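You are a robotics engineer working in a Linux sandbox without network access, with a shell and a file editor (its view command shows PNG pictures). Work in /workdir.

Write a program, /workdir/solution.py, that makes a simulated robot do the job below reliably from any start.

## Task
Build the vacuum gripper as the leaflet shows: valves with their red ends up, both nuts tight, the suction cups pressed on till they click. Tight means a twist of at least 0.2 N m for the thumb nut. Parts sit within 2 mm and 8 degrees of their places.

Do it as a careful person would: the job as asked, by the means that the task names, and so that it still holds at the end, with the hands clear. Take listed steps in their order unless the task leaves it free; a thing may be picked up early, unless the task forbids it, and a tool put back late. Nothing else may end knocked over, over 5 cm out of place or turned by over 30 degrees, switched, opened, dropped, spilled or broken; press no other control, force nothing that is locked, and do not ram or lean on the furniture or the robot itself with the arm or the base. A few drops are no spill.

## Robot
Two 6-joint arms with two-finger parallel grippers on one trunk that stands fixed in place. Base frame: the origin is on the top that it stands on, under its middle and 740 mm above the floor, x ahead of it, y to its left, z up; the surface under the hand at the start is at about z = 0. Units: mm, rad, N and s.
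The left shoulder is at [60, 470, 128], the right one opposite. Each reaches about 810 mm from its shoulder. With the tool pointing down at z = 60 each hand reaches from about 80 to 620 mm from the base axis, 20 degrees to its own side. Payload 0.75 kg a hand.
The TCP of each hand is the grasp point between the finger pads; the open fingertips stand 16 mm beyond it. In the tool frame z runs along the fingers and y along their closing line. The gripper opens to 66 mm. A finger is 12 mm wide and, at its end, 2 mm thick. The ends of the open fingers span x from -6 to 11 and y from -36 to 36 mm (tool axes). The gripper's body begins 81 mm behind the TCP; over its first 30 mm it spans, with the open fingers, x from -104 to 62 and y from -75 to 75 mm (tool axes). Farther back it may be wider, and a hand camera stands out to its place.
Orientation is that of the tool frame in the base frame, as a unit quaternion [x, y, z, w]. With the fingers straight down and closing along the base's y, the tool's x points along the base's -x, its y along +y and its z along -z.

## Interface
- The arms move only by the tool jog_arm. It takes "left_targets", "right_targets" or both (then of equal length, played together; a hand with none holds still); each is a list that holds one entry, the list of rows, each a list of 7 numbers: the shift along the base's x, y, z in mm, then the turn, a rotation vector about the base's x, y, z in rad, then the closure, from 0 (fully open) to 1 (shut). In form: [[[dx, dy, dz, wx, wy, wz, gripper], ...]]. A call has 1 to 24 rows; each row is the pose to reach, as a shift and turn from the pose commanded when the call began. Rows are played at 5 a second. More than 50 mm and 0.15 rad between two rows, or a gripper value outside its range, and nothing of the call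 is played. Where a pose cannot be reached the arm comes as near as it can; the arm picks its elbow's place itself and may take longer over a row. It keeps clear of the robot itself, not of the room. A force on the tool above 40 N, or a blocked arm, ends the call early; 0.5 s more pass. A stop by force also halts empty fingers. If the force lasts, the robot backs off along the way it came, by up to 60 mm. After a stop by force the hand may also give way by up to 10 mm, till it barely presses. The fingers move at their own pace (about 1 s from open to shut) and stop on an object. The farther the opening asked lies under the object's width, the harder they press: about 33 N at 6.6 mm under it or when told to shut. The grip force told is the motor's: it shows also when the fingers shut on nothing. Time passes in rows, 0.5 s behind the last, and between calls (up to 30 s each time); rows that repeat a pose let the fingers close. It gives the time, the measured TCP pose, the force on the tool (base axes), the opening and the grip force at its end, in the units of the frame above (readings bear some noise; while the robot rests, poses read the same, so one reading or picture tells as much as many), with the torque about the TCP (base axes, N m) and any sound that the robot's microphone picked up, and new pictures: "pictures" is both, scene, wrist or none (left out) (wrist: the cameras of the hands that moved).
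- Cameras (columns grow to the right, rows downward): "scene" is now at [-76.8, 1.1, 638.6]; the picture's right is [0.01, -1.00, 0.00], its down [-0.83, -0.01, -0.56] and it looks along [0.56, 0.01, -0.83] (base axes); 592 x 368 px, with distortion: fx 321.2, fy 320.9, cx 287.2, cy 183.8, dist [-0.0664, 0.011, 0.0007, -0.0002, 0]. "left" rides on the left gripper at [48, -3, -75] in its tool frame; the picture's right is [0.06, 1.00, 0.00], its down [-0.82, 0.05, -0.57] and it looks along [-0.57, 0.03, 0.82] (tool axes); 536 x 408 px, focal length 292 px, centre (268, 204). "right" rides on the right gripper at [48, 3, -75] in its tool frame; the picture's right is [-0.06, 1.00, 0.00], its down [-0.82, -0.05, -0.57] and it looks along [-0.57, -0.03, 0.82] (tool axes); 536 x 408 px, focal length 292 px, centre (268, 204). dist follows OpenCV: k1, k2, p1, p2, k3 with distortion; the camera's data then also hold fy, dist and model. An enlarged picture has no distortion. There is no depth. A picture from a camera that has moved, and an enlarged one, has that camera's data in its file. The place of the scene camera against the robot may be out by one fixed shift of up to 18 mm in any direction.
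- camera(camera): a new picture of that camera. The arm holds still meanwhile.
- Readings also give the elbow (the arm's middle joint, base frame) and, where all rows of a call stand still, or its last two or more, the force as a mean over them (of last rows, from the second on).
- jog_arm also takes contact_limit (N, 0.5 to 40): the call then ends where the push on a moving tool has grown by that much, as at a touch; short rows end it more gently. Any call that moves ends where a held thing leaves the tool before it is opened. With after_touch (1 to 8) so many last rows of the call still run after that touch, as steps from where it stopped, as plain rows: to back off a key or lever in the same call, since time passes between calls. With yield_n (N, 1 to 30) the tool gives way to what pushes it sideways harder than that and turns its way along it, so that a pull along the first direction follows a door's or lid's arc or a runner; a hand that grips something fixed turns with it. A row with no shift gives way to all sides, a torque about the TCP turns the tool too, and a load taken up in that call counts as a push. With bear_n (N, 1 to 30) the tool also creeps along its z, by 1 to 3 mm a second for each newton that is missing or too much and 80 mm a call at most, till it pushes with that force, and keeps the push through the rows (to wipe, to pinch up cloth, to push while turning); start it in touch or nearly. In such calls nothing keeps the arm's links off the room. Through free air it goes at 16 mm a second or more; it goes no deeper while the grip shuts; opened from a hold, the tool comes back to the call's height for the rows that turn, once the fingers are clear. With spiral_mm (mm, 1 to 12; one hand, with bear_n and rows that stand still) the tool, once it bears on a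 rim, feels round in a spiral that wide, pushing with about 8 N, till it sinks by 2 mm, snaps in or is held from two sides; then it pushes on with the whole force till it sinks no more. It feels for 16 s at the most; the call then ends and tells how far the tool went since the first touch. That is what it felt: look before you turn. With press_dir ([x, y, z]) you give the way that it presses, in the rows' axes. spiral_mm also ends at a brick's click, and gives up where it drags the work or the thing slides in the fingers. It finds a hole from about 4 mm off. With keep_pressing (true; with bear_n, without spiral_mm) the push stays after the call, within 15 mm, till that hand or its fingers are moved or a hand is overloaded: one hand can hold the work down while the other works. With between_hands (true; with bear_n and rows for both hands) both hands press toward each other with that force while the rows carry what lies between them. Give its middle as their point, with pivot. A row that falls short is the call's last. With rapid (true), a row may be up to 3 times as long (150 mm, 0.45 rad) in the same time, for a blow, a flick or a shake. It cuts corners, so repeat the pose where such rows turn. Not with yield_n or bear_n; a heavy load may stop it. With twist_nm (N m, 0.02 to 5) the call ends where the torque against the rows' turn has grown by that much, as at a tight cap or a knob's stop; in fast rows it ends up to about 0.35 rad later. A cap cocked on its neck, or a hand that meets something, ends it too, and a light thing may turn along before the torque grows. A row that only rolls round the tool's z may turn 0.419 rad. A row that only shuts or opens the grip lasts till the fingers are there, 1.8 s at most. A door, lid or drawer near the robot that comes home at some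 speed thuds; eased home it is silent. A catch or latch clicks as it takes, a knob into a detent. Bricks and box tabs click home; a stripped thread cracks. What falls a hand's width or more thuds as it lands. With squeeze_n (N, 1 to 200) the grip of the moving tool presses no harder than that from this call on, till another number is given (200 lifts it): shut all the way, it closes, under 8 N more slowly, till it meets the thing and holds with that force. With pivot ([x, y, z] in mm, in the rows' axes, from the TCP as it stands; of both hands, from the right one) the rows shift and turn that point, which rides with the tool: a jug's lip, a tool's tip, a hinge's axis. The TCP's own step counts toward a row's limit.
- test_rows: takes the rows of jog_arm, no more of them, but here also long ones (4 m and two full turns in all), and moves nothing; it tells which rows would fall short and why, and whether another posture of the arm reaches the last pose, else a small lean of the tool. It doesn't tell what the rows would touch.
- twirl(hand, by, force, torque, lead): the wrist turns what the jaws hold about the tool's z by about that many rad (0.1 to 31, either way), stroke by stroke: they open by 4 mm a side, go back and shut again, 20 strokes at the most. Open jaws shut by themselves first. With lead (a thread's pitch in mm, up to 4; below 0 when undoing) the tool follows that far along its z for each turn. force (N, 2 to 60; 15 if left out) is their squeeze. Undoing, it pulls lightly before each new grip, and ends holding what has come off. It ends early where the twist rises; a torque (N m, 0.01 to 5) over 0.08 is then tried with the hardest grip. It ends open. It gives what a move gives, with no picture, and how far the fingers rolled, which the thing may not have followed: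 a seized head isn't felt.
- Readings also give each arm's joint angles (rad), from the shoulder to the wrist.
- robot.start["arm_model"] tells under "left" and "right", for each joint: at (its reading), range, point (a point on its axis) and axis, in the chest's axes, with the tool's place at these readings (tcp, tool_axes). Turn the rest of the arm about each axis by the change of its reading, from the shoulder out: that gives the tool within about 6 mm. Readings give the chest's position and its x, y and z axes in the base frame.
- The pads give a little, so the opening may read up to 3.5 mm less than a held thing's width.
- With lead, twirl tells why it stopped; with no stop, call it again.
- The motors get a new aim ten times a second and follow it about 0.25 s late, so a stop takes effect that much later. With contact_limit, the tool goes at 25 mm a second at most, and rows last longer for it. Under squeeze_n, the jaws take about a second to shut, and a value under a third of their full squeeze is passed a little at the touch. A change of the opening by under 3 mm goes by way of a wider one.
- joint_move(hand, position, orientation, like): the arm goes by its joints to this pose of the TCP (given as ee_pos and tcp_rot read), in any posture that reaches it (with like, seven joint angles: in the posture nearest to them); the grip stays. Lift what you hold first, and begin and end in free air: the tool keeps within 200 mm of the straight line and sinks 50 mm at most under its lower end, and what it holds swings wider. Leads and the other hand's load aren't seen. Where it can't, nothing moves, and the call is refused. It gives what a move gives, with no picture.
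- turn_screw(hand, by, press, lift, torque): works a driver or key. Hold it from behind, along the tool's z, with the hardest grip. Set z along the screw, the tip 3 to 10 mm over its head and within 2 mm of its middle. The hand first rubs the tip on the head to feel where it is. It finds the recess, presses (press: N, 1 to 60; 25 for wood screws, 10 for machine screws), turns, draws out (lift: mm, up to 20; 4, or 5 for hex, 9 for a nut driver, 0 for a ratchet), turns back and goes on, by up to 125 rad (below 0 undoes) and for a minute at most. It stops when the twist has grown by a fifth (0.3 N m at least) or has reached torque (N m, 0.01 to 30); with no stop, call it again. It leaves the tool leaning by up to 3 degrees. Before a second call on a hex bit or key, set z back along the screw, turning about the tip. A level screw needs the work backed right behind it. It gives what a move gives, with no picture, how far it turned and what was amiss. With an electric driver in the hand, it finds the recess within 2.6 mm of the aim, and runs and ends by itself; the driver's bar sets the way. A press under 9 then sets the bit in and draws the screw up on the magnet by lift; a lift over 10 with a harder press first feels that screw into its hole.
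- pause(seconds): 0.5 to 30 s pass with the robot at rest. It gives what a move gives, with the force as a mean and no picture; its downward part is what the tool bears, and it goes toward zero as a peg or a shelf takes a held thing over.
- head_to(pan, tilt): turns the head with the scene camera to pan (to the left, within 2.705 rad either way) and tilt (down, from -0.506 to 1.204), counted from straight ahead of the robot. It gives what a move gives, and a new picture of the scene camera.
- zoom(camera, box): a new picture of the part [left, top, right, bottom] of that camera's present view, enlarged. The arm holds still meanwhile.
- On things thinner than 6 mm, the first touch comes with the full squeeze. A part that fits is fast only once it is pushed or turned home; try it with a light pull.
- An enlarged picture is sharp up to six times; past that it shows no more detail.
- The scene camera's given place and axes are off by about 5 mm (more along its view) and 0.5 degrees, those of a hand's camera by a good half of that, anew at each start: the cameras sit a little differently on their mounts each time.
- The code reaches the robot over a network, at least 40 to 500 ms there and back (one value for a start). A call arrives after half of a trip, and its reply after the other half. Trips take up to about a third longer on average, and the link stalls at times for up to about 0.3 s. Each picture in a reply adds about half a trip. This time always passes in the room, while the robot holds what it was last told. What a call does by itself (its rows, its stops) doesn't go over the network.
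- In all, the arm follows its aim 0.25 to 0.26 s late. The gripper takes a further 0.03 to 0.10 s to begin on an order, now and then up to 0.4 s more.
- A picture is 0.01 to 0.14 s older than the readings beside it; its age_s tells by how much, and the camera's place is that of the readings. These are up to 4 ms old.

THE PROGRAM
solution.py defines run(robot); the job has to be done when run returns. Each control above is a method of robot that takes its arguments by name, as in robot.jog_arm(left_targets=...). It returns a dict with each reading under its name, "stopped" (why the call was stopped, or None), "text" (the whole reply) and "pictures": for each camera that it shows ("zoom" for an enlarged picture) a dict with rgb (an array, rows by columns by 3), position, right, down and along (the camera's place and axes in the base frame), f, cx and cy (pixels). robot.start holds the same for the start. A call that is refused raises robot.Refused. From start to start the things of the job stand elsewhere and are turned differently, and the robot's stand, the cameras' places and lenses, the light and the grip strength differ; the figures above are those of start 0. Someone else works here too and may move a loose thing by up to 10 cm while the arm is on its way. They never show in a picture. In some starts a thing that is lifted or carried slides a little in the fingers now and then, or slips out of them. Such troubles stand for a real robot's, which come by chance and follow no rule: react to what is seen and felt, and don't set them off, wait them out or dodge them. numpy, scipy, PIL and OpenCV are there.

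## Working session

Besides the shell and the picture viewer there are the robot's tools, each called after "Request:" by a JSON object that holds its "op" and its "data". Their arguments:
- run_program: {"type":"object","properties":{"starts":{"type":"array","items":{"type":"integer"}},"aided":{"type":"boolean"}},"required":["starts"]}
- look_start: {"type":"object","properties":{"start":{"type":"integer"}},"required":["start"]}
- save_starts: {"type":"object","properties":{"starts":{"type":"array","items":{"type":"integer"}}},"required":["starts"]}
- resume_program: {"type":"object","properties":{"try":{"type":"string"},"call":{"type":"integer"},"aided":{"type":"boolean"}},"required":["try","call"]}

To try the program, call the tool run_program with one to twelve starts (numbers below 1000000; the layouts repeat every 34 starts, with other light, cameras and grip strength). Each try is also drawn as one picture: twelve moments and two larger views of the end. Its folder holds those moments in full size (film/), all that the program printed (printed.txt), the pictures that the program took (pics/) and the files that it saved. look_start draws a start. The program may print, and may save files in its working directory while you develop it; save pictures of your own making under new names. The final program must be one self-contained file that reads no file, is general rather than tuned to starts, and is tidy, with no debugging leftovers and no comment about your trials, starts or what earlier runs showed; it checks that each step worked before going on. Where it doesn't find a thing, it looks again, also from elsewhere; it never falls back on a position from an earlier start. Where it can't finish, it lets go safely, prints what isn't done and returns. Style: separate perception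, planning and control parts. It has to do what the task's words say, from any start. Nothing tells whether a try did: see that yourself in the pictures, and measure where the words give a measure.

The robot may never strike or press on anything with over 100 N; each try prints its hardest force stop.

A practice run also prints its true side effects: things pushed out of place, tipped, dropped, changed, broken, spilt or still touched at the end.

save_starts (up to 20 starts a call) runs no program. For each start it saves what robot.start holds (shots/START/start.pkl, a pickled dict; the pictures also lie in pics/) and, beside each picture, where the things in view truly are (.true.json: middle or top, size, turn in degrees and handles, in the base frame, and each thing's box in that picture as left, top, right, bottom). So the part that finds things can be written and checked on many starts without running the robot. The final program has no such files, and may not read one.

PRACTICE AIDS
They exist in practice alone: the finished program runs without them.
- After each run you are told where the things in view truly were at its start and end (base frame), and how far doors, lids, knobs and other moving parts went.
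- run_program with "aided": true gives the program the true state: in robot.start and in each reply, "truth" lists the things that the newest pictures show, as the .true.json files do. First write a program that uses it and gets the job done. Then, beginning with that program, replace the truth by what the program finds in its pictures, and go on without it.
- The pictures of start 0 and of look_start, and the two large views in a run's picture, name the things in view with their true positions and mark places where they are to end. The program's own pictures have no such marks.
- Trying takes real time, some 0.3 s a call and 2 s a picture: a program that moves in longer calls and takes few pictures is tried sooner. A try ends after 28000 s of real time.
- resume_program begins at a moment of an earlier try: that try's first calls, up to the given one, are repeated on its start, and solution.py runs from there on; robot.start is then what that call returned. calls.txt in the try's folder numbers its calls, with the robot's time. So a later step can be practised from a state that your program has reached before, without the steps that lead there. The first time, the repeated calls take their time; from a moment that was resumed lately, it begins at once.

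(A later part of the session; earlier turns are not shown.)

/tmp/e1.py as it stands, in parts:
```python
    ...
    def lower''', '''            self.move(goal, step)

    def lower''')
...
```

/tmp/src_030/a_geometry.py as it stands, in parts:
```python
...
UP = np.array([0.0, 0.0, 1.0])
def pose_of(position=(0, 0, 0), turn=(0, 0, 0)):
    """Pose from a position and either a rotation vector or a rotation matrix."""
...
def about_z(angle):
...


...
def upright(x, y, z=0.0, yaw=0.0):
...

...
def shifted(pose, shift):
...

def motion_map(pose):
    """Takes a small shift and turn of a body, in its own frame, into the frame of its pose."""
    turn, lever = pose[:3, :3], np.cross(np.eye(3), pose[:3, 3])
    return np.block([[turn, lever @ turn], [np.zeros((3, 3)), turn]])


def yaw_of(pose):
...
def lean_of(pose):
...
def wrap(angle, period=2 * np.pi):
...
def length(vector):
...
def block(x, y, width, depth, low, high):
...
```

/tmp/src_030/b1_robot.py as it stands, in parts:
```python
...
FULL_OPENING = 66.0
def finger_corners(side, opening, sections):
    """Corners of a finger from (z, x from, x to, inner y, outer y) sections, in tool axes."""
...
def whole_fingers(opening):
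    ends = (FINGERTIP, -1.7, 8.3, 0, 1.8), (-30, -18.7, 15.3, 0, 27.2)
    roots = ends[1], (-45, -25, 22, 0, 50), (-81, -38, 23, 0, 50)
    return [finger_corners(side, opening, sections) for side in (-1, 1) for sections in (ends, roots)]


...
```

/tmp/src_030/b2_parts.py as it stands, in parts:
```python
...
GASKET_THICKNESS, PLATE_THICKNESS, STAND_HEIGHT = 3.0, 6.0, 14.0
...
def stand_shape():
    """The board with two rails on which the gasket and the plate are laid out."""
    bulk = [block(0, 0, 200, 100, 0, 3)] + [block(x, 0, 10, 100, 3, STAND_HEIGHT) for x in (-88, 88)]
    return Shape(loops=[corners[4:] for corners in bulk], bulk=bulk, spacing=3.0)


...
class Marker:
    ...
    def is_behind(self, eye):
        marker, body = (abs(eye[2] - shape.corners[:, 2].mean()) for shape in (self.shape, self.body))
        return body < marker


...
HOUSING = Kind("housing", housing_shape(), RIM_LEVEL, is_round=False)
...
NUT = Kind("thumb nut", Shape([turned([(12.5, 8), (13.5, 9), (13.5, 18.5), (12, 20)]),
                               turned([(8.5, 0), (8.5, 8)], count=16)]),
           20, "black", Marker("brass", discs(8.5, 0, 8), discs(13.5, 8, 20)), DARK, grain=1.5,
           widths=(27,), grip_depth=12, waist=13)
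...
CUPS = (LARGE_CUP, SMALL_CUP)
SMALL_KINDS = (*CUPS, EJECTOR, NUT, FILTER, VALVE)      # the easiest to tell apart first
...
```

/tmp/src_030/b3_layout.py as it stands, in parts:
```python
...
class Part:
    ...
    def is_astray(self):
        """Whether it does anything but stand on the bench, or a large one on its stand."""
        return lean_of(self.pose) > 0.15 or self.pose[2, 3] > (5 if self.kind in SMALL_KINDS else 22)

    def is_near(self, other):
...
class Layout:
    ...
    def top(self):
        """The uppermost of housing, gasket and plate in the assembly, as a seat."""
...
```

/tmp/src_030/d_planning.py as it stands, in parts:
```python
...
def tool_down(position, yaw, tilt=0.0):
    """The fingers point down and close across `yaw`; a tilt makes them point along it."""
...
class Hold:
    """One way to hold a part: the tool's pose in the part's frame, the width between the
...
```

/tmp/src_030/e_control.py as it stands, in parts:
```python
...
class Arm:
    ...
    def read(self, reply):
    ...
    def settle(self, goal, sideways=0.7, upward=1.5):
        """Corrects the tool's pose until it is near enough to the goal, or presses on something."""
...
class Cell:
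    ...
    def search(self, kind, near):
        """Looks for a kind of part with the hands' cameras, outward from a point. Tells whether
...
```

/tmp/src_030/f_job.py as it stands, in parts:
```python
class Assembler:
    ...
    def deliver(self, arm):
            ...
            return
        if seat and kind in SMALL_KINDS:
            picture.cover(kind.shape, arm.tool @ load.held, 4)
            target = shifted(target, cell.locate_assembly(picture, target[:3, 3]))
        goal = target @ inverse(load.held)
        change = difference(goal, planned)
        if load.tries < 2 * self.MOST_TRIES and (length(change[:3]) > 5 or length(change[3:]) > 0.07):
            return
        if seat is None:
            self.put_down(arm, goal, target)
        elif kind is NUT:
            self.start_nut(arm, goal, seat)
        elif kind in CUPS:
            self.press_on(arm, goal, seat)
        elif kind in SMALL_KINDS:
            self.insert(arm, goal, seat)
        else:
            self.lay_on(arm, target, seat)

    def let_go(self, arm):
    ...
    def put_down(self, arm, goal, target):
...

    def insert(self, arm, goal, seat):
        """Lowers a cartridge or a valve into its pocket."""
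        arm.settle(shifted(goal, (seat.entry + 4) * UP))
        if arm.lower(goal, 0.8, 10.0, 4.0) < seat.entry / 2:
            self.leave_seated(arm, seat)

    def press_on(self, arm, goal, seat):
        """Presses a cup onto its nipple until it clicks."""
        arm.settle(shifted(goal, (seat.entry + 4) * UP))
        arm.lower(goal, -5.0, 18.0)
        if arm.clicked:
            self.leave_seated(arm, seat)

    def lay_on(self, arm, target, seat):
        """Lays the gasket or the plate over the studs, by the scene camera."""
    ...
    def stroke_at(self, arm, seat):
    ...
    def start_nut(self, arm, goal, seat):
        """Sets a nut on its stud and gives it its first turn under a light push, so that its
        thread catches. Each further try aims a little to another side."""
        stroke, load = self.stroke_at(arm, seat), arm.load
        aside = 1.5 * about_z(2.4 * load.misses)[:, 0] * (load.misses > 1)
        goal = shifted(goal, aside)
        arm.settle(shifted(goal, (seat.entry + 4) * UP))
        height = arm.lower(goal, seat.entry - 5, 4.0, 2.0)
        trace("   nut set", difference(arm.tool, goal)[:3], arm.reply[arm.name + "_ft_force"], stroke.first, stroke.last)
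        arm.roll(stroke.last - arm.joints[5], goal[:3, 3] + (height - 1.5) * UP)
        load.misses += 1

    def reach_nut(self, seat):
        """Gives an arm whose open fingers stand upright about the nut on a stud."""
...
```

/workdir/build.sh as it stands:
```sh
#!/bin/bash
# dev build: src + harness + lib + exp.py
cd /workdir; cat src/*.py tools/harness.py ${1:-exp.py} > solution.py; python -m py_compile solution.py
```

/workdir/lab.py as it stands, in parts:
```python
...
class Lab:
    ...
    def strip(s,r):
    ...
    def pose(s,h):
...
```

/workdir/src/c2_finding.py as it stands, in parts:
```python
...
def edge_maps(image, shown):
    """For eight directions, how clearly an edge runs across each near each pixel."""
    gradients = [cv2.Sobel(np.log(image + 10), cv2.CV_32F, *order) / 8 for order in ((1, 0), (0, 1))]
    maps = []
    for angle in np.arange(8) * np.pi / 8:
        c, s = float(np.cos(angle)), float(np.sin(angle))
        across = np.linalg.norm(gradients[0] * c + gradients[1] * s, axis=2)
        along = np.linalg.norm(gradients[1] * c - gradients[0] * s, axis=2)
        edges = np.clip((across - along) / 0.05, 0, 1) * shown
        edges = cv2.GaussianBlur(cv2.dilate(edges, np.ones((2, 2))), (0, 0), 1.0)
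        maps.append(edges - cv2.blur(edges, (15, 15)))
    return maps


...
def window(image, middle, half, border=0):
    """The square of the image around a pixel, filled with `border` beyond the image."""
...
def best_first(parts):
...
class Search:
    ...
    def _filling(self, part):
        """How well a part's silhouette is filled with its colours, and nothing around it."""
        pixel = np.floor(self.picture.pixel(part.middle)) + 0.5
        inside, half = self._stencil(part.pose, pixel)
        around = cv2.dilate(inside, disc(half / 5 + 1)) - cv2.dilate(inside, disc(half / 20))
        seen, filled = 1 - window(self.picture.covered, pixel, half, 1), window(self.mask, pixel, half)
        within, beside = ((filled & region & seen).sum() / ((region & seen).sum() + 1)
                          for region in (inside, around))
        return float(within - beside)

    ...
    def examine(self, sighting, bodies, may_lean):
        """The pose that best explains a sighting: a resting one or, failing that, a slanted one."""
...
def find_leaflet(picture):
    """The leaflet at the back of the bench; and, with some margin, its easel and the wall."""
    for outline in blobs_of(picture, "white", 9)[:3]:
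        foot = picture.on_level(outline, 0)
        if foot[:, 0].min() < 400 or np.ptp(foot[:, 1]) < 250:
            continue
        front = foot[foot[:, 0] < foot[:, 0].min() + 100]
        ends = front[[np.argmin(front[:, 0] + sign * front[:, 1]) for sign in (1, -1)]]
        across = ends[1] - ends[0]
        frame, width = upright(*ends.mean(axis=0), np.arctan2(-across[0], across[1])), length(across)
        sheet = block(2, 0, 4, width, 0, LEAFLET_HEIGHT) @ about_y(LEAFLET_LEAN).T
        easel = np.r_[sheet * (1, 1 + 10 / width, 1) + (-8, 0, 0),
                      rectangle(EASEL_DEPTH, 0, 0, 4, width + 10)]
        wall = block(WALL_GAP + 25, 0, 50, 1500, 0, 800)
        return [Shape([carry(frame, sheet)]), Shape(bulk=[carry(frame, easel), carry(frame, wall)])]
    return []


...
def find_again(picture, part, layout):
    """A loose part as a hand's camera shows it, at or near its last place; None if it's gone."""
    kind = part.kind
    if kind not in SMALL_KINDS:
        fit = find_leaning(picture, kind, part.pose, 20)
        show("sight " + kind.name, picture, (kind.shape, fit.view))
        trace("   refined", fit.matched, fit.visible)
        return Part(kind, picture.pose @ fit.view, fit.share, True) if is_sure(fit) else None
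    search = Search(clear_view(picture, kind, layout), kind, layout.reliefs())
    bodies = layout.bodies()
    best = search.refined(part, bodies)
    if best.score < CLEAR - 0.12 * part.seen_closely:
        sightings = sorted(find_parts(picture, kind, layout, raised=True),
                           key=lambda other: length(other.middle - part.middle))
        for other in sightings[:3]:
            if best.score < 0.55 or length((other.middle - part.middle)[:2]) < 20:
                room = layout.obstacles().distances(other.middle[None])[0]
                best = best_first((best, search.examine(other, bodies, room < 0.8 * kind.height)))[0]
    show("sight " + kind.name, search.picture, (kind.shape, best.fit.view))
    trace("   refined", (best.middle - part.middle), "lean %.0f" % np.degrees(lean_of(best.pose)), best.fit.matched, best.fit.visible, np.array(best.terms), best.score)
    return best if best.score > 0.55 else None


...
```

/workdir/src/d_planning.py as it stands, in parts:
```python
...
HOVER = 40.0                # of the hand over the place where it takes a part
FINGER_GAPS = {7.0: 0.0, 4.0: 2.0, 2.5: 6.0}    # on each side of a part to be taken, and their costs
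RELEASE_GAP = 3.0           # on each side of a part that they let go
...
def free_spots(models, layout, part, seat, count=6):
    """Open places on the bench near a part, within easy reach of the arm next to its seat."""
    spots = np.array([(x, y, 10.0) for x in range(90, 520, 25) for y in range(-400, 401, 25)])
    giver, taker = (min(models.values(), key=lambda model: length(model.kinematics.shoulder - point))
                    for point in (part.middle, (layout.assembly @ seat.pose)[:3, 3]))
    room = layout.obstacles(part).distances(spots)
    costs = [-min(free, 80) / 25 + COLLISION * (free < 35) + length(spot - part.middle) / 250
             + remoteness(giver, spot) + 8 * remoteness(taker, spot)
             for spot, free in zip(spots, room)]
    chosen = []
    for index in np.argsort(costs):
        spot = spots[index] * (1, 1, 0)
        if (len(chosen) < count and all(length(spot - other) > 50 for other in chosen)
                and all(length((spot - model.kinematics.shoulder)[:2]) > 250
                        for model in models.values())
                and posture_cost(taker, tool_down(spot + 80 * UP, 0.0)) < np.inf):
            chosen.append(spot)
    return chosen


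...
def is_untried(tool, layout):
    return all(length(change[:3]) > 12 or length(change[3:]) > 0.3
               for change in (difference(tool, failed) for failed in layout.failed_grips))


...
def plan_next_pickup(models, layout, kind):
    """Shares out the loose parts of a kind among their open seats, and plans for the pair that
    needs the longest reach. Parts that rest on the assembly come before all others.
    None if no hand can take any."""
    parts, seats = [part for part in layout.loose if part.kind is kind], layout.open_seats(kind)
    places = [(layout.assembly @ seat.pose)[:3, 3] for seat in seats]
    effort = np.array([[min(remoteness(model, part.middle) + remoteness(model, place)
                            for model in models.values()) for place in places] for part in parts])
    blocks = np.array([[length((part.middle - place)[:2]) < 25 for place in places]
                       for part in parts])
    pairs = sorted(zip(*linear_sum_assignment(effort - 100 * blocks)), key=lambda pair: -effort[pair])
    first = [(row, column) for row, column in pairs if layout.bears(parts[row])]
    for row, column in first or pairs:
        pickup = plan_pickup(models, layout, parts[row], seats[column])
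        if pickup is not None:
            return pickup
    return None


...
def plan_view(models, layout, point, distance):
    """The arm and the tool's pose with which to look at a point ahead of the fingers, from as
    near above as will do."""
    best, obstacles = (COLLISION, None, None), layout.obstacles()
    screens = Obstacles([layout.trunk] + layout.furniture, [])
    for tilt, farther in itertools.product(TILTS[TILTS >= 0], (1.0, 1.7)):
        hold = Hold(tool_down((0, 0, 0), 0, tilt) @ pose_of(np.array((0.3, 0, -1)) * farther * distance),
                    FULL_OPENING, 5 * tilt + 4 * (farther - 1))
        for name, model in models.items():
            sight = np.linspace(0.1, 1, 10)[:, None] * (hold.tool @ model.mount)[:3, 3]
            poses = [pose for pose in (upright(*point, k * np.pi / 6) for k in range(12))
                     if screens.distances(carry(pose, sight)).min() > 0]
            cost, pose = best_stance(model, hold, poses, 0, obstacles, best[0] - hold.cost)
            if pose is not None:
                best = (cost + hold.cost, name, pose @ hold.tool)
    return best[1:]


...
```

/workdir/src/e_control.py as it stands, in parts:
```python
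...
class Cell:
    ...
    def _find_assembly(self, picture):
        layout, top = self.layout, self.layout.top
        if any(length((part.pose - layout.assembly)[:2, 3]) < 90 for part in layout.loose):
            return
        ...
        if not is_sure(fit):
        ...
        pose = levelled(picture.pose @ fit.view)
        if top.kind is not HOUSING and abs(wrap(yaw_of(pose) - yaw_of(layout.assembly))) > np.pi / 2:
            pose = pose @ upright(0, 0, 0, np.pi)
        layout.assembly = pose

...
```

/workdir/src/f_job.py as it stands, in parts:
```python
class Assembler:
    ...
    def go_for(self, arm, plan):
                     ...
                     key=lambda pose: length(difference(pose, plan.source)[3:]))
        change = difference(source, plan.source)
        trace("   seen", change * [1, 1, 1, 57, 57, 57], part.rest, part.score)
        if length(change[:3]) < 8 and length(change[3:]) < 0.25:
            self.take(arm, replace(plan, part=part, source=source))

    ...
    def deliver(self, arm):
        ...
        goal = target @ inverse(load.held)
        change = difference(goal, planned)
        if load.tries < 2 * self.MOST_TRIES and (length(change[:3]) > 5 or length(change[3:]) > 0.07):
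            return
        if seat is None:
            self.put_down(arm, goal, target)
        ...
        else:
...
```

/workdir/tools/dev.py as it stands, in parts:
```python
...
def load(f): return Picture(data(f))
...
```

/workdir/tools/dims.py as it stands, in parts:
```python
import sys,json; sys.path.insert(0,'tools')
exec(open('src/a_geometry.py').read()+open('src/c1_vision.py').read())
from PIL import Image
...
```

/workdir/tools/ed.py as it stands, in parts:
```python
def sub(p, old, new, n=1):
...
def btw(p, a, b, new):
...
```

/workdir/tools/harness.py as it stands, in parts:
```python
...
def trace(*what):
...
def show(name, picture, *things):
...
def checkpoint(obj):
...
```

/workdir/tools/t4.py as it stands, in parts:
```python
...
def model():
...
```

```bash
cd /workdir; cat > tools/presses.py <<'EOF'
import glob,re,sys,collections
C=collections.Counter()
for f in sorted(glob.glob(sys.argv[1]+'/log.txt')):
    L=open(f).read().split('\n'); i=0
    for i,l in enumerate(L):
        m=re.search(r'DELIVER (.*) seat .* tool (\d+) (\d+)',l)
        if not m: continue
        blk=[]
        for k in L[i+1:]:
            if re.search('DELIVER|FETCH|survey|SETBACK| seated ',k): blk.append(k); break
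            blk.append(k)
        low=[k for k in blk if ' lower ' in k]
        if not low or m[1]=='thumb nut': continue
        ok=' seated True' in blk[-1]
        C[m[1],ok]+=1
        if not ok: print(f[5:-8],l[:80].strip(),'|',low[-1][low[-1].index('lower'):][:70],'|',blk[-1][12:60])
print(C)
EOF
python tools/presses.py 'runs/02[679]*'; python tools/presses.py 'runs/030*'
```

```text
026_start14 279.2 #169 DELIVER valve seat [216.   3.   6.] lean 0 tool 0 1 | lower [ 2.02 -0.18 12.32] [1.2, -1.8, 12.1] 13.6 2 | DELIVER valve bench [140. 175.   0.] lean 0 tool
026_start14 839.5 #528 DELIVER small cup seat [295.  52.  42.] lean 0 tool 16 1 | lower [0.24 0.49 9.96] [-1.5, -3.7, 8.6] 29.4 5 | DELIVER small cup seat [294.  51.  42.] lean 0 t
026_start15 721.6 #469 DELIVER small cup seat [173. -70.  42.] lean 0 tool 16 1 | lower [-1.28  0.64  9.16] [-0.4, 3.1, 17.4] 29.8 5 | DELIVER small cup seat [173. -69.  42.] lean 0 t
026_start15 734.1 #480 DELIVER small cup seat [173. -70.  42.] lean 0 tool 23 3 | lower [-3.01  0.34  7.29] [-3.0, -0.6, 18.4] 28.2 4 | DELIVER small cup seat [173. -70.  42.] lean 0 t
026_start15 741.4 #488 DELIVER small cup seat [173. -70.  42.] lean 0 tool 25 4 | lower [-0.5  -0.38  7.61] [-0.3, -1.3, 19.4] 28.2 3 | DELIVER small cup seat [173. -70.  42.] lean 0 t
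026_start2 298.7 #173 DELIVER valve seat [303.  36.   6.] lean 0 tool 0 1 | lower [ 0.61 -0.04  7.45] [-2.5, 4.7, 14.4] 13.6 2 | DELIVER valve bench [390. 250.   0.] lean 0 tool
026_start2 401.5 #250 DELIVER cup plate seat [270. -32.  33.] lean 0 tool 0 1 | lower [-1.49  0.35 12.78] [-0.8, -1.2, 7.1] 17.6 1 | DELIVER cup plate seat [270. -32.  33.] lean 0 t
026_start5 264.6 #135 DELIVER valve seat [203.  76.   6.] lean 0 tool 0 1 | lower [ 2.14 -1.7  11.62] [-0.1, 3.1, 14.4] 13.5 1 | DELIVER valve bench [390. 275.   0.] lean 0 tool
026_start5 941.5 #499 DELIVER small cup seat [270.   7.  42.] lean 0 tool 0 1 | lower [-0.79  0.09  7.92] [0.8, 4.3, 18.6] 30.5 5 | DELIVER small cup seat [268.   8.  42.] lean 0 t
027_start0 859.3 #539 DELIVER small cup seat [258.  26.  42.] lean 0 tool 32 1 | lower [3.34 0.25 8.51] [3.1, -2.4, 9.8] 28.9 5 | DELIVER small cup seat [258.  26.  42.] lean 0 t
027_start0 878.4 #553 DELIVER small cup seat [258.  26.  42.] lean 0 tool 32 2 | lower [ 1.77 -0.57 -0.27] [-2.6, -9.7, 18.7] 28.9 2 | DELIVER small cup seat [258.  26.  42.] lean 0 t
027_start12 235.9 #141 DELIVER valve seat [330. -65.   6.] lean 0 tool 26 2 | lower [-1.95  3.08  3.11] [0.2, 4.7, 11.5] 13.7 3 |    seated False ('check val', [-2.4, 2.0, 4.0], 
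029_start10 226.2 #115 DELIVER filter seat [236. 107.   6.] lean 0 tool 32 1 | lower [-0.4   0.24 12.13] [-0.6, 0.3, 10.5] 23.6 2 | DELIVER filter seat [236. 107.   6.] lean 0 tool
029_start13 760.2 #532 DELIVER large cup seat [290. -67.  42.] lean 0 tool 0 1 | lower [-1.88  0.86  9.95] [-1.1, -7.2, 22.7] 36.8 0 | DELIVER large cup bench [ 440. -125.    0.] lean
029_start13 791.5 #560 DELIVER large cup seat [289. -67.  42.] lean 0 tool 0 1 | lower [ 1.59 -0.82  2.43] [-4.4, -10.5, 18.7] 38.6 4 | DELIVER large cup seat [290. -67.  42.] lean 0 t
029_start13 805.6 #574 DELIVER large cup seat [290. -67.  42.] lean 0 tool 1 2 | lower [ 4.51 -2.14 -4.03] [1.6, -5.6, 15.7] 37.1 0 |    seated False ('large suc', [7.2, 31.8, -5.0],
029_start13 843.1 #610 DELIVER large cup seat [290. -67.  42.] lean 0 tool 0 1 | lower [-2.44 -0.53 -0.38] [-4.4, -6.0, 19.4] 38.6 1 | DELIVER large cup bench [ 390. -175.    0.] lean
029_start13 878.8 #644 DELIVER large cup seat [290. -67.  42.] lean 0 tool 5 2 | lower [0.96 0.5  2.92] [-5.6, -12.3, 16.9] 38.3 5 | DELIVER large cup seat [290. -67.  42.] lean 0 t
029_start13 896.5 #662 DELIVER large cup seat [290. -67.  42.] lean 0 tool 5 3 | lower [1.16 0.45 3.51] [-0.2, -2.0, 11.7] 38.3 5 | DELIVER large cup seat [290. -66.  42.] lean 0 t
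029_start13 911.8 #678 DELIVER large cup seat [290. -66.  42.] lean 0 tool 5 4 | lower [-2.39  1.93  7.  ] [-2.5, 0.3, 20.8] 37.1 4 |    seated False ('large suc', [5.1, 32.5, -5.0],
029_start13 1010.2 #746 DELIVER large cup seat [288. -71.  42.] lean 0 tool 0 1 | lower [ 6.41 -2.67 -2.96] [0.3, -7.8, 12.6] 36.8 0 | DELIVER large cup bench [ 390. -175.    0.] lean
029_start13 1049.0 #782 DELIVER large cup seat [288. -71.  42.] lean 0 tool 0 1 | lower [ 0.82 -0.99  0.52] [-3.5, -8.1, 20.9] 38.6 5 | DELIVER large cup seat [287. -70.  42.] lean 0 t
029_start2 290.3 #158 DELIVER valve seat [ 238. -100.    6.] lean 0 tool 24 1 | lower [-0.94  1.4   8.12] [-0.4, 0.5, 11.4] 13.6 2 | DELIVER valve seat [ 238. -100.    6.] lean 0 to
029_start6 117.0 #57 DELIVER filter seat [235. -83.   6.] lean 0 tool 8 1 | lower [ 0.06 -0.56  9.25] [-1.6, 3.8, 13.1] 23.4 2 | ELIVER filter seat [235. -83.   6.] lean 0 tool 
Counter({('valve', True): 193, ('large cup', True): 90, ('small cup', True): 40, ('ejector', True): 33, ('filter', True): 33, ('gasket', True): 27, ('cup plate', True): 27, ('large cup', False): 9, ('small cup', False): 7, ('valve', False): 5, ('filter', False): 2, ('cup plate', False): 1})
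030_start36 155.8 #105 DELIVER cup plate seat [267. -32.  33.] lean 0 tool 8 1 | lower [ 1.37 -1.36 13.  ] [0.4, 0.4, 9.4] 17.8 1 | DELIVER cup plate seat [267. -32.  33.] lean 0 t
030_start36 169.3 #119 DELIVER cup plate seat [267. -32.  33.] lean 0 tool 8 2 | lower [-0.98  0.06 12.77] [-1.3, -3.1, 10.1] 17.8 2 | DELIVER cup plate seat [267. -32.  33.] lean 0 t
030_start36 579.9 #394 DELIVER large cup seat [299.  36.  42.] lean 0 tool 24 1 | lower [0.51 1.14 9.15] [-1.1, -0.1, 15.3] 38.9 5 |    seated False ('large suc', [-65.2, 0.3, 0.0],
030_start40 405.2 #246 DELIVER large cup seat [309.  -2.  42.] lean 0 tool 34 2 | lower [0.03 1.01 6.92] [-1.6, 3.3, 0.3] 30.4 0 | SETBACK the left arm was stopped: stopped in row
030_start42 201.2 #148 DELIVER cup plate seat [216. -37.  33.] lean 0 tool 17 2 | lower [ 0.53  0.41 14.51] [3.5, 2.5, 7.1] 21.8 1 | DELIVER cup plate seat [216. -37.  33.] lean 0 t
Counter({('large cup', True): 47, ('small cup', True): 19, ('gasket', True): 12, ('cup plate', True): 12, ('cup plate', False): 3, ('large cup', False): 2})
```

```bash
cd /workdir; sed -i "s#'src/#'#" /tmp/e1.py; cat >> /tmp/e1.py <<'EOF'
sub('f_job.py', '''        if seat is None:
            self.put_down(arm, goal, target)
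        elif kind is NUT:
            self.start_nut(arm, goal, seat)
        elif kind in CUPS:
            self.press_on(arm, goal, seat)
        elif kind in SMALL_KINDS:
            self.insert(arm, goal, seat)
        else:
            self.lay_on(arm, target, seat)
''', '''        if seat is None:
            self.put_down(arm, goal, target)
        elif kind in SMALL_KINDS:
            self.fit_on(arm, goal, seat)
        else:
            self.lay_on(arm, target, seat)
''')
sub('f_job.py', '''    def insert(self, arm, goal, seat):
        """Lowers a cartridge or a valve into its pocket."""
        arm.settle(shifted(goal, (seat.entry + 4) * UP))
''', '''    def fit_on(self, arm, goal, seat):
        """One try to seat a small part. After two misses, each aims a little to another side."""
        misses, arm.load.misses = arm.load.misses, arm.load.misses + 1
        goal = shifted(goal, 1.5 * (misses > 1) * about_z(2.4 * misses)[:, 0])
        arm.settle(shifted(goal, (seat.entry + 4) * UP))
        if seat.kind is NUT:
            self.start_nut(arm, goal, seat)
        elif seat.kind in CUPS:
            self.press_on(arm, goal, seat)
        else:
            self.insert(arm, goal, seat)

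    def insert(self, arm, goal, seat):
        """Lowers a cartridge or a valve into its pocket."""
''')
sub('f_job.py', '''until it clicks."""
        arm.settle(shifted(goal, (seat.entry + 4) * UP))
''', '''until it clicks."""
''')
btw('f_job.py', '''        thread catches. Each further''', '''        height = arm.lower(goal, seat.entry - 5''', '''        thread catches."""
        stroke = self.stroke_at(arm, seat)
''')
sub('f_job.py', '''        load.misses += 1

''', '''
''')
EOF
python /tmp/e1.py; grep -n "def start_nut" -A10 src/f_job.py; cat src/c1_vision.py src/c3_calibration.py
```

```text
287:    def start_nut(self, arm, goal, seat):
288-        """Sets a nut on its stud and gives it its first turn under a light push, so that its
289-        thread catches."""
290-        stroke = self.stroke_at(arm, seat)
291-        height = arm.lower(goal, seat.entry - 5, 4.0, 2.0)
292-        trace("   nut set", difference(arm.tool, goal)[:3], arm.reply[arm.name + "_ft_force"], stroke.first, stroke.last)
293-        arm.roll(stroke.last - arm.joints[5], goal[:3, 3] + (height - 1.5) * UP)
294-
295-    def reach_nut(self, seat):
296-        """Gives an arm whose open fingers stand upright about the nut on a stud."""
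297-        cell, centre = self.cell, nut_grip(self.layout, seat)


# ======================================================================================
# Perception
# ======================================================================================

BENCH_TONE = np.array([-0.18, 0.12])

# Tests on the logarithms of red over green, blue over green, and brightness over the bench's.
COLOURS = {
    "red": lambda r, b, v: (r > 0.45) & (b > -0.5),
    "reddish": lambda r, b, v: (r > 0.3) & (b > -0.5),
    "olive": lambda r, b, v: (r > -0.15) & (r < 0.16) & (b < -0.15) & (b > -1.1) & (v < -0.2),
    "orange": lambda r, b, v: (r > 0.36) & (r < 0.8) & (b < 0.2 - r),
    "yellow": lambda r, b, v: (r < 0.4) & (b < -0.65),
    "brass": lambda r, b, v: (r < 0.38) & (b < -0.5) & (b > -0.98),
    "green": lambda r, b, v: (r < -0.35) & (b < -0.12),
    "blue": lambda r, b, v: (r < -0.3) & (b > 0.33),
    "wood": lambda r, b, v: (r > 0.12) & (r < 0.4) & (b < -0.2) & (b > -0.65),
    "pale": lambda r, b, v: (r - b > -0.17) & (r - b < 0.25) & (v > -0.6),
    "white": lambda r, b, v: (r - b > -0.17) & (r - b < 0.25) & (v > 0.03),
    "black": lambda r, b, v: (v < -0.8) & (r - b > -0.26) & (r - b < 0.3) & (abs(r) < 0.3),
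    "dark": lambda r, b, v: (v < -0.55) & (r - b < 1.0),
    "bench": lambda r, b, v: (abs(r + 0.19) < 0.11) & (abs(b - 0.13) < 0.1) & (v > -0.6),
}


def tones_of(rgb):
    """Logarithms of red over green, of blue over green and of the green itself."""
    red, green, blue = cv2.split(np.log(rgb + 4))
    return red - green, blue - green, green


class Picture:
    """An undistorted picture with its camera's pose as the robot reads it.
    `tone` is the bench's colour in this camera; without it, the picture has to show mostly bench.
    """

    def __init__(self, data, tone=None):
        self.rgb = np.asarray(data["rgb"], np.uint8)
        self.f = float(data["f"])
        self.centre = np.array([data["cx"], data["cy"]], float)
        self.size = np.array(self.rgb.shape[1::-1])
        axes = np.array([data["right"], data["down"], data["along"]], float).T
        self.read_pose = pose_of(data["position"], Rotation.from_matrix(axes).as_matrix())
        self.pose = self.read_pose
        self.covered = np.zeros(self.rgb.shape[:2], np.uint8)
        self.smooth = cv2.GaussianBlur(self.rgb.astype(np.float32), (0, 0), 0.9)
        self.tone = self._commonest_tone() if tone is None else tone
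        self.shades = self._shades()

    def _commonest_tone(self):
        r, b, green = tones_of(self.smooth[::3, ::3])
        tones = np.dstack([r, b])[(green > np.log(75)) & (b > r) & (r > -0.35) & (b < 0.3)]
        counts, rs, bs = np.histogram2d(*tones.T, np.arange(-0.4, 0.4, 0.02))
        row, column = cv2.minMaxLoc(cv2.GaussianBlur(counts, (0, 0), 1.0))[3][::-1]
        near = abs(tones - (rs[row] + 0.01, bs[column] + 0.01)).max(axis=1) < 0.05
        return np.median(tones[near], axis=0)

    def _shades(self):
        """What the colour tests take, with the camera's cast and exposure taken out."""
        r, b, green = tones_of(self.smooth)
        bench = (np.hypot(r - self.tone[0], b - self.tone[1]) < 0.05) & (green > np.log(75))
        level = np.median(green[bench]) if bench.mean() > 0.08 else np.log(145)
        r, b = (tone + float(cast) for tone, cast in zip((r, b), BENCH_TONE - self.tone))
        return r, b, np.maximum(np.maximum(r, b), 0) + green - float(level + BENCH_TONE[1])

    def colour(self, names):
        """Where the picture has one of the colours, which are set apart by commas."""
        return np.any([COLOURS[name](*self.shades) for name in names.split(", ")],
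                      axis=0).astype(np.uint8)

    def view_of(self, pose):
        return inverse(self.pose) @ pose

    def cover(self, shape, pose, margin=2):
        """Leaves out of all later searches what the shape hides."""
        self.covered = self.covered | self.mask_of(shape, self.view_of(pose), margin)

    def project(self, local):
        return self.centre + self.f * local[..., :2] / np.maximum(local[..., 2:], 1.0)

    def pixel(self, points):
        return self.project(carry(inverse(self.pose), points))

    def on_level(self, pixels, z):
        """Where the rays through the pixels meet the height z."""
        flat = (np.asarray(pixels, float) - self.centre) / self.f
        rays = np.concatenate([flat, np.ones_like(flat[..., :1])], axis=-1) @ self.pose[:3, :3].T
        return self.pose[:3, 3] + rays * (z - self.pose[2, 3]) / np.minimum(rays[..., 2:], -0.05)

    def mask_of(self, shape, view, margin=0):
        """The pixels that a shape with the pose `view` in the camera's frame takes up."""
        mask = np.zeros_like(self.covered)
        for solid in shape.solids:
            corners = ahead_of(carry(view, solid.corners), 10.0)
            if not len(corners):
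                continue
            hull = cv2.convexHull(self.project(corners).astype(np.int32))
            cv2.fillConvexPoly(mask, hull, 1)
            if margin:
                cv2.polylines(mask, [hull], True, 1, 2 * int(margin))
        return mask

    def shows(self, pixels, border=3):
        inside = ((pixels > border) & (pixels < self.size - border)).all(axis=-1)
        index = pixels.astype(int).clip(0, self.size - 1)
        return inside & (self.covered[index[..., 1], index[..., 0]] == 0)

    def sample(self, image, pixels):
        at = (pixels - 0.5).astype(np.float32)
        return cv2.remap(image, at[..., 0], at[..., 1], cv2.INTER_LINEAR,
                         borderMode=cv2.BORDER_REPLICATE)

    def contrast(self, tint):
        """The picture as one weighted sum of its colours, or whole if no tint is given."""
        return self.smooth if tint is None else self.smooth @ np.float32(tint)


@dataclass
class Fit:
    """A shape's pose in a camera's frame, and how well the picture bears it out."""
    view: np.ndarray
    matched: int
    visible: int
    information: np.ndarray

    @property
    def share(self):
        return self.matched / max(self.visible, 1)

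    @property
    def merit(self):
        return self.matched * self.share


def projected_contour(picture, shape, view):
    points, tangents = shape.contour(view)
    pixels = picture.project(carry(view, points))
    direction = unit(picture.project(carry(view, points + 0.1 * tangents)) - pixels)
    return points, pixels, np.c_[direction[:, 1], -direction[:, 0]]


def nearest_edges(picture, image, pixels, normals, reach):
    """Offset along each normal to the clearest edge within reach, and its strength.
    In a one-channel image only edges that fall along the normal count."""
    steps = np.arange(-reach - 1, reach + 1.01, 0.5)
    line = pixels[:, None] + steps[:, None] * normals[:, None]
    aside = 1.5 * np.c_[-normals[:, 1], normals[:, 0]][:, None]
    profile = sum(picture.sample(image, line + k * aside) for k in (-1, 0, 1)) / 3
    slope = profile[:, :-2] - profile[:, 2:]
    if slope.ndim == 3:
        slope = 100 * np.linalg.norm(slope, axis=2) / (np.median(profile.mean(2), 1)[:, None] + 20)
    steps = steps[1:-1]
    peak = (slope[:, 1:-1] >= slope[:, :-2]) & (slope[:, 1:-1] >= slope[:, 2:])
    favour = np.exp(-0.8 * (steps[1:-1] / reach) ** 2)
    best = np.where(peak, slope[:, 1:-1] * favour, -1).argmax(axis=1)
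    rows = np.arange(len(best))
    before, at, after = (slope[rows, best + k] for k in range(3))
    fine = np.clip(0.5 * (before - after) / np.minimum(before - 2 * at + after, -1e-6), -1, 1)
    return steps[best + 1] + 0.5 * fine, np.where(peak[rows, best], at, 0)


def fit_shape(picture, shape, view, spread, reach, tint=None, grain=0.4, frame=None):
    """Moves a shape from the pose `view` until its contour lies on the picture's edges, which
    may be `reach` pixels away. `spread` says how far it may shift along, and turn about, the
    axes of `frame` or else its own."""
    image, prior = picture.contrast(tint), view
    own = np.eye(4) if frame is None else inverse(picture.view_of(frame)) @ view
    stiffness = motion_map(own) / np.array(spread)[:, None]
    stiffness = stiffness.T @ stiffness
    fit = Fit(view, 0, 0, stiffness)
    for span in np.geomspace(reach, 2.0, 8):
        points, pixels, normals = projected_contour(picture, shape, view)
        shown = picture.shows(pixels)
        if shown.sum() < 8:
            return Fit(view, 0, int(shown.sum()), stiffness)
        points, pixels, normals = points[shown], pixels[shown], normals[shown]
        offsets, strength = nearest_edges(picture, image, pixels, normals, span)
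        usable = (strength > 2.0) & picture.shows(pixels + offsets[:, None] * normals)
        local = carry(view, points)
        pull = np.c_[normals, -(normals * local[:, :2]).sum(1) / local[:, 2]] / local[:, 2:]
        pull = picture.f * pull @ view[:3, :3]
        jacobian = np.c_[pull, np.cross(points, pull)]
        away = difference(inverse(prior) @ view, np.eye(4))
        scale = max(span / 4, grain)
        step = np.zeros(6)
        for width in (3 * scale, 2 * scale, scale, scale):
            weight = usable / (1 + ((offsets - jacobian @ step) / width) ** 2) / (3 * scale) ** 2
            information = jacobian.T @ (jacobian * weight[:, None]) + stiffness
            step = np.linalg.solve(information, jacobian.T @ (weight * offsets) - stiffness @ away)
        view = view @ pose_of(step[:3], step[3:])
        matched = usable & (abs(offsets - jacobian @ step) < 2 * grain)
        fit = Fit(view, int(matched.sum()), len(points), information)
    return fit


class ArmModel:
    """Where the hand and its camera truly are at given joint readings.

    `errors` holds, in units of their likely size, the joints' offsets, their give under the
    arm's weight, and the shift and turn of the camera on its mount.
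    """
    LIKELY = np.r_[[0.03] * 6, 0.003, 0.003, 0.02, 0.02, [3.0] * 3, [0.005] * 3]

    def __init__(self, kinematics, read_mount):
        self.kinematics = kinematics
        self.read_mount = read_mount
        self.errors = np.zeros(len(self.LIKELY))
        self.fingers_at = None

    def joint_errors(self, joints):
        errors = self.errors * self.LIKELY
        return errors[:6] + np.r_[0, errors[6:10], 0] * self.kinematics.weight_torques(joints)

    @property
    def mount(self):
        """The camera's pose on the last link."""
        errors = (self.errors * self.LIKELY)[10:]
        return pose_of(self.read_mount[:3, 3] + errors[:3],
                       pose_of(turn=errors[3:])[:3, :3] @ self.read_mount[:3, :3])

    @property
    def finger_shift(self):
        """The grasp point on the last link, as the camera shows it."""
        return np.zeros(3) if self.fingers_at is None else carry(self.mount, self.fingers_at)

    def last_link(self, joints):
        return self.kinematics.forward(joints + self.joint_errors(joints))

    def camera(self, joints):
        return self.last_link(joints) @ self.mount

    def tool(self, joints):
        return self.last_link(joints) @ pose_of(self.finger_shift)

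    def joints_for(self, tool):
        """The readings at which the tool has the given pose; None if it is out of reach."""
        true = self.kinematics.solve(tool @ pose_of(-self.finger_shift))
        return None if true is None else true - self.joint_errors(true - self.joint_errors(true))


def find_fingers(picture, model, opening):
    """Where the grasp point lies in the hand camera's frame; None if the fingers are unclear."""
    view = inverse(model.mount) @ pose_of(model.finger_shift)
    shape = Shape(finger_ends(opening))
    picture = copy.copy(picture)
    picture.covered = np.zeros_like(picture.covered)
    picture.covered[int(picture.project(carry(view, (0, 0, -18)))[1]):] = 1
    spread = np.array([5, 5, 5, 1e-4, 1e-4, 1e-4])
    for reach in (8, 4):
        fit = fit_shape(picture, shape, view, spread, reach, DARK, 0.6)
        view = fit.view
    return view[:3, 3] if fit.share > 0.4 else None


def whitening(fit, camera):
    """Weights for the shift and turn by which a camera pose misses the one that a fit gives."""
    to_camera = motion_map(shifted(camera @ fit.view, -camera[:3, 3]))
    scatter = to_camera @ np.linalg.inv(fit.information) @ to_camera.T
    return np.linalg.cholesky(np.linalg.inv(scatter + np.diag([0.4] * 3 + [0.002] * 3) ** 2)).T


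def calibrate(models, sightings, housing):
    """Sets the arms' errors from sightings (model, joints, fit) of the housing, and gives the
    housing's pose. `housing` is where the scene camera puts it."""
    weights = [whitening(fit, model.camera(joints)) for model, joints, fit in sightings]

    def housing_at(values):
        return upright(*(housing[:2, 3] + 12 * values[:2]), 0, yaw_of(housing) + 0.02 * values[2])

    def misses(values):
        for model, errors in zip(models, np.split(values[3:], len(models))):
            model.errors = errors
        pose = housing_at(values)
        return np.concatenate([values] + [
            weight @ difference(model.camera(joints), pose @ inverse(fit.view))
            for (model, joints, fit), weight in zip(sightings, weights)])

    start = np.concatenate([np.zeros(3)] + [model.errors for model in models])
    values = least_squares(misses, start, loss="soft_l1", f_scale=3.0, max_nfev=12).x
    misses(values)
    return housing_at(values)
```

```bash
cd /workdir; cat > tools/final.py <<'EOF'
"""Writes the final file (no dev lines) to the given path and lints it."""
import glob,sys,ast,re,collections
out=[]
for f in sorted(glob.glob('/workdir/src/*.py')):
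    for n,l in enumerate(open(f).read().split('\n')[:-1],1):
        s=l.strip()
        if s.startswith(('trace(','show(','checkpoint(')) or s.endswith('# dev'): continue
        if len(l)>100: print('LONG',f[13:],n,len(l))
        out.append(l)
text='\n'.join(out)+'\n'
open(sys.argv[1],'w').write(text)
tree=ast.parse(text)
words=collections.Counter(re.findall(r'[A-Za-z_]\w*',text))
names=set()
for n in ast.walk(tree):
    if isinstance(n,(ast.FunctionDef,ast.ClassDef)): names.add(n.name)
    if isinstance(n,ast.Name) and isinstance(n.ctx,ast.Store): names.add(n.id)
    if isinstance(n,ast.Attribute) and isinstance(n.ctx,ast.Store): names.add(n.attr)
    if isinstance(n,ast.alias): names.add(n.asname or n.name)
print('once:',[n for n in names if words[n]==1])
for fn in ast.walk(tree):
    if isinstance(fn,ast.FunctionDef):
        st={n.id for n in ast.walk(fn) if isinstance(n,ast.Name) and isinstance(n.ctx,ast.Store)}|{a.arg for a in fn.args.args}
        ld={n.id for n in ast.walk(fn) if isinstance(n,ast.Name) and isinstance(n.ctx,ast.Load)}
        u=st-ld-{'_','self'}
        if u: print('unused in',fn.name,u)
loads={n.attr for n in ast.walk(tree) if isinstance(n,ast.Attribute) and isinstance(n.ctx,ast.Load)}
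print('attrs never read:',{n.attr for n in ast.walk(tree) if isinstance(n,ast.Attribute) and isinstance(n.ctx,ast.Store)}-loads)
import builtins
defined=names|set(dir(builtins))|{a.arg for n in ast.walk(tree) if isinstance(n,(ast.FunctionDef,ast.Lambda)) for a in n.args.args}|{n.name for n in ast.walk(tree) if isinstance(n,ast.ExceptHandler)}
print('undefined:',{n.id for n in ast.walk(tree) if isinstance(n,ast.Name)}-defined, len(out),'lines')
EOF
python tools/final.py /tmp/final.py
```

```text
LONG b1_robot.py 93 102
LONG b2_parts.py 55 101
LONG b2_parts.py 89 102
LONG b3_layout.py 32 101
LONG c2_finding.py 28 101
LONG c2_finding.py 296 103
LONG c2_finding.py 419 101
LONG c2_finding.py 512 101
LONG d_planning.py 10 101
LONG d_planning.py 198 101
LONG d_planning.py 328 102
LONG d_planning.py 384 105
LONG e_control.py 367 101
LONG f_job.py 195 102
once: []
attrs never read: set()
undefined: set() 2686 lines
```

```bash
cd /workdir; cat > /tmp/e2.py <<'EOF'
exec(open('tools/ed.py').read())
sub('b1_robot.py', '''    return [finger_corners(side, opening, sections) for side in (-1, 1) for sections in (ends, roots)]''',
'''    return [finger_corners(side, opening, piece) for side in (-1, 1) for piece in (ends, roots)]''')
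sub('b2_parts.py', '''    bulk = [block(0, 0, 200, 100, 0, 3)] + [block(x, 0, 10, 100, 3, STAND_HEIGHT) for x in (-88, 88)]
''', '''    bulk = [block(0, 0, 200, 100, 0, 3)]
    bulk += [block(x, 0, 10, 100, 3, STAND_HEIGHT) for x in (-88, 88)]
''')
sub('b2_parts.py', '''        marker, body = (abs(eye[2] - shape.corners[:, 2].mean()) for shape in (self.shape, self.body))
''', '''        marker, body = (abs(eye[2] - shape.corners[:, 2].mean())
                        for shape in (self.shape, self.body))
''')
sub('b3_layout.py', '''        return lean_of(self.pose) > 0.15 or self.pose[2, 3] > (5 if self.kind in SMALL_KINDS else 22)
''', '''        highest = 5 if self.kind in SMALL_KINDS else STAND_HEIGHT + 8
        return lean_of(self.pose) > 0.15 or self.pose[2, 3] > highest
''')
sub('c2_finding.py', '''    gradients = [cv2.Sobel(np.log(image + 10), cv2.CV_32F, *order) / 8 for order in ((1, 0), (0, 1))]
''', '''    gradients = [cv2.Sobel(np.log(image + 10), cv2.CV_32F, *order) / 8
                 for order in ((1, 0), (0, 1))]
''')
sub('c2_finding.py', '''        seen, filled = 1 - window(self.picture.covered, pixel, half, 1), window(self.mask, pixel, half)
''', '''        seen = 1 - window(self.picture.covered, pixel, half, 1)
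        filled = window(self.mask, pixel, half)
''')
sub('c2_finding.py', '''        across = ends[1] - ends[0]
        frame, width = upright(*ends.mean(axis=0), np.arctan2(-across[0], across[1])), length(across)
''', '''        across, width = ends[1] - ends[0], length(ends[1] - ends[0])
        frame = upright(*ends.mean(axis=0), np.arctan2(-across[0], across[1]))
''')
sub('c2_finding.py', '''                best = best_first((best, search.examine(other, bodies, room < 0.8 * kind.height)))[0]
''', '''                examined = search.examine(other, bodies, may_lean=room < 0.8 * kind.height)
                best = best_first((best, examined))[0]
''')
sub('d_planning.py', '''FINGER_GAPS = {7.0: 0.0, 4.0: 2.0, 2.5: 6.0}    # on each side of a part to be taken, and their costs''',
'''FINGER_GAPS = {7.0: 0.0, 4.0: 2.0, 2.5: 6.0}    # on each side of a part to be taken: its cost''')
sub('d_planning.py', '''    giver, taker = (min(models.values(), key=lambda model: length(model.kinematics.shoulder - point))
                    for point in (part.middle, (layout.assembly @ seat.pose)[:3, 3]))
''', '''    giver, taker = (
        min(models.values(), key=lambda model: length(model.kinematics.shoulder - point))
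        for point in (part.middle, (layout.assembly @ seat.pose)[:3, 3]))
''')
sub('d_planning.py', '''    pairs = sorted(zip(*linear_sum_assignment(effort - 100 * blocks)), key=lambda pair: -effort[pair])
''', '''    pairs = sorted(zip(*linear_sum_assignment(effort - 100 * blocks)),
                   key=lambda pair: -effort[pair])
''')
sub('d_planning.py', '''        hold = Hold(tool_down((0, 0, 0), 0, tilt) @ pose_of(np.array((0.3, 0, -1)) * farther * distance),
                    FULL_OPENING, 5 * tilt + 4 * (farther - 1))
''', '''        back = pose_of(farther * distance * np.array((0.3, 0, -1)))
        hold = Hold(tool_down((0, 0, 0), 0, tilt) @ back, FULL_OPENING,
                    5 * tilt + 4 * (farther - 1))
''')
sub('e_control.py', '''        if top.kind is not HOUSING and abs(wrap(yaw_of(pose) - yaw_of(layout.assembly))) > np.pi / 2:
''', '''        if top.kind is not HOUSING and pose[:3, 0] @ layout.assembly[:3, 0] < 0:
''')
sub('f_job.py', '''        change = difference(goal, planned)
        if load.tries < 2 * self.MOST_TRIES and (length(change[:3]) > 5 or length(change[3:]) > 0.07):
            return
''', '''        if not is_close(goal, planned, 5, 0.07) and load.tries < 2 * self.MOST_TRIES:
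            return
''')
sub('a_geometry.py', '''def motion_map(pose):''', '''def is_close(pose, other, distance, angle):
    change = difference(pose, other)
    return length(change[:3]) < distance and length(change[3:]) < angle


def motion_map(pose):''')
sub('f_job.py', '''        change = difference(source, plan.source)
        trace("   seen", change * [1, 1, 1, 57, 57, 57], part.rest, part.score)
        if length(change[:3]) < 8 and length(change[3:]) < 0.25:
''', '''        trace("   seen", difference(source, plan.source) * [1, 1, 1, 57, 57, 57], part.rest, part.score)
        if is_close(source, plan.source, 8, 0.25):
''')
sub('d_planning.py', '''    return all(length(change[:3]) > 12 or length(change[3:]) > 0.3
               for change in (difference(tool, failed) for failed in layout.failed_grips))
''', '''    return not any(is_close(tool, failed, 12, 0.3) for failed in layout.failed_grips)
''')
EOF
python /tmp/e2.py; python tools/final.py /tmp/final.py
timeout 500 python tools/mc2.py 3 25 2>&1 | tail -8
```

```text
once: []
attrs never read: set()
undefined: set() 2697 lines
Counter({('ok', 0, False, False): 13, ('ok', 0, False, True): 6, ('ok', 1.5, True, True): 2, ('ok', 0, True, True): 2, ('ok', 3, False, False): 1, ('ok', 0, True, False): 1}) 135
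```

```bash
cd /workdir; cp -r src /tmp/src_031; ./build.sh tools/exp_drop.py
```

```text
(no output)
```

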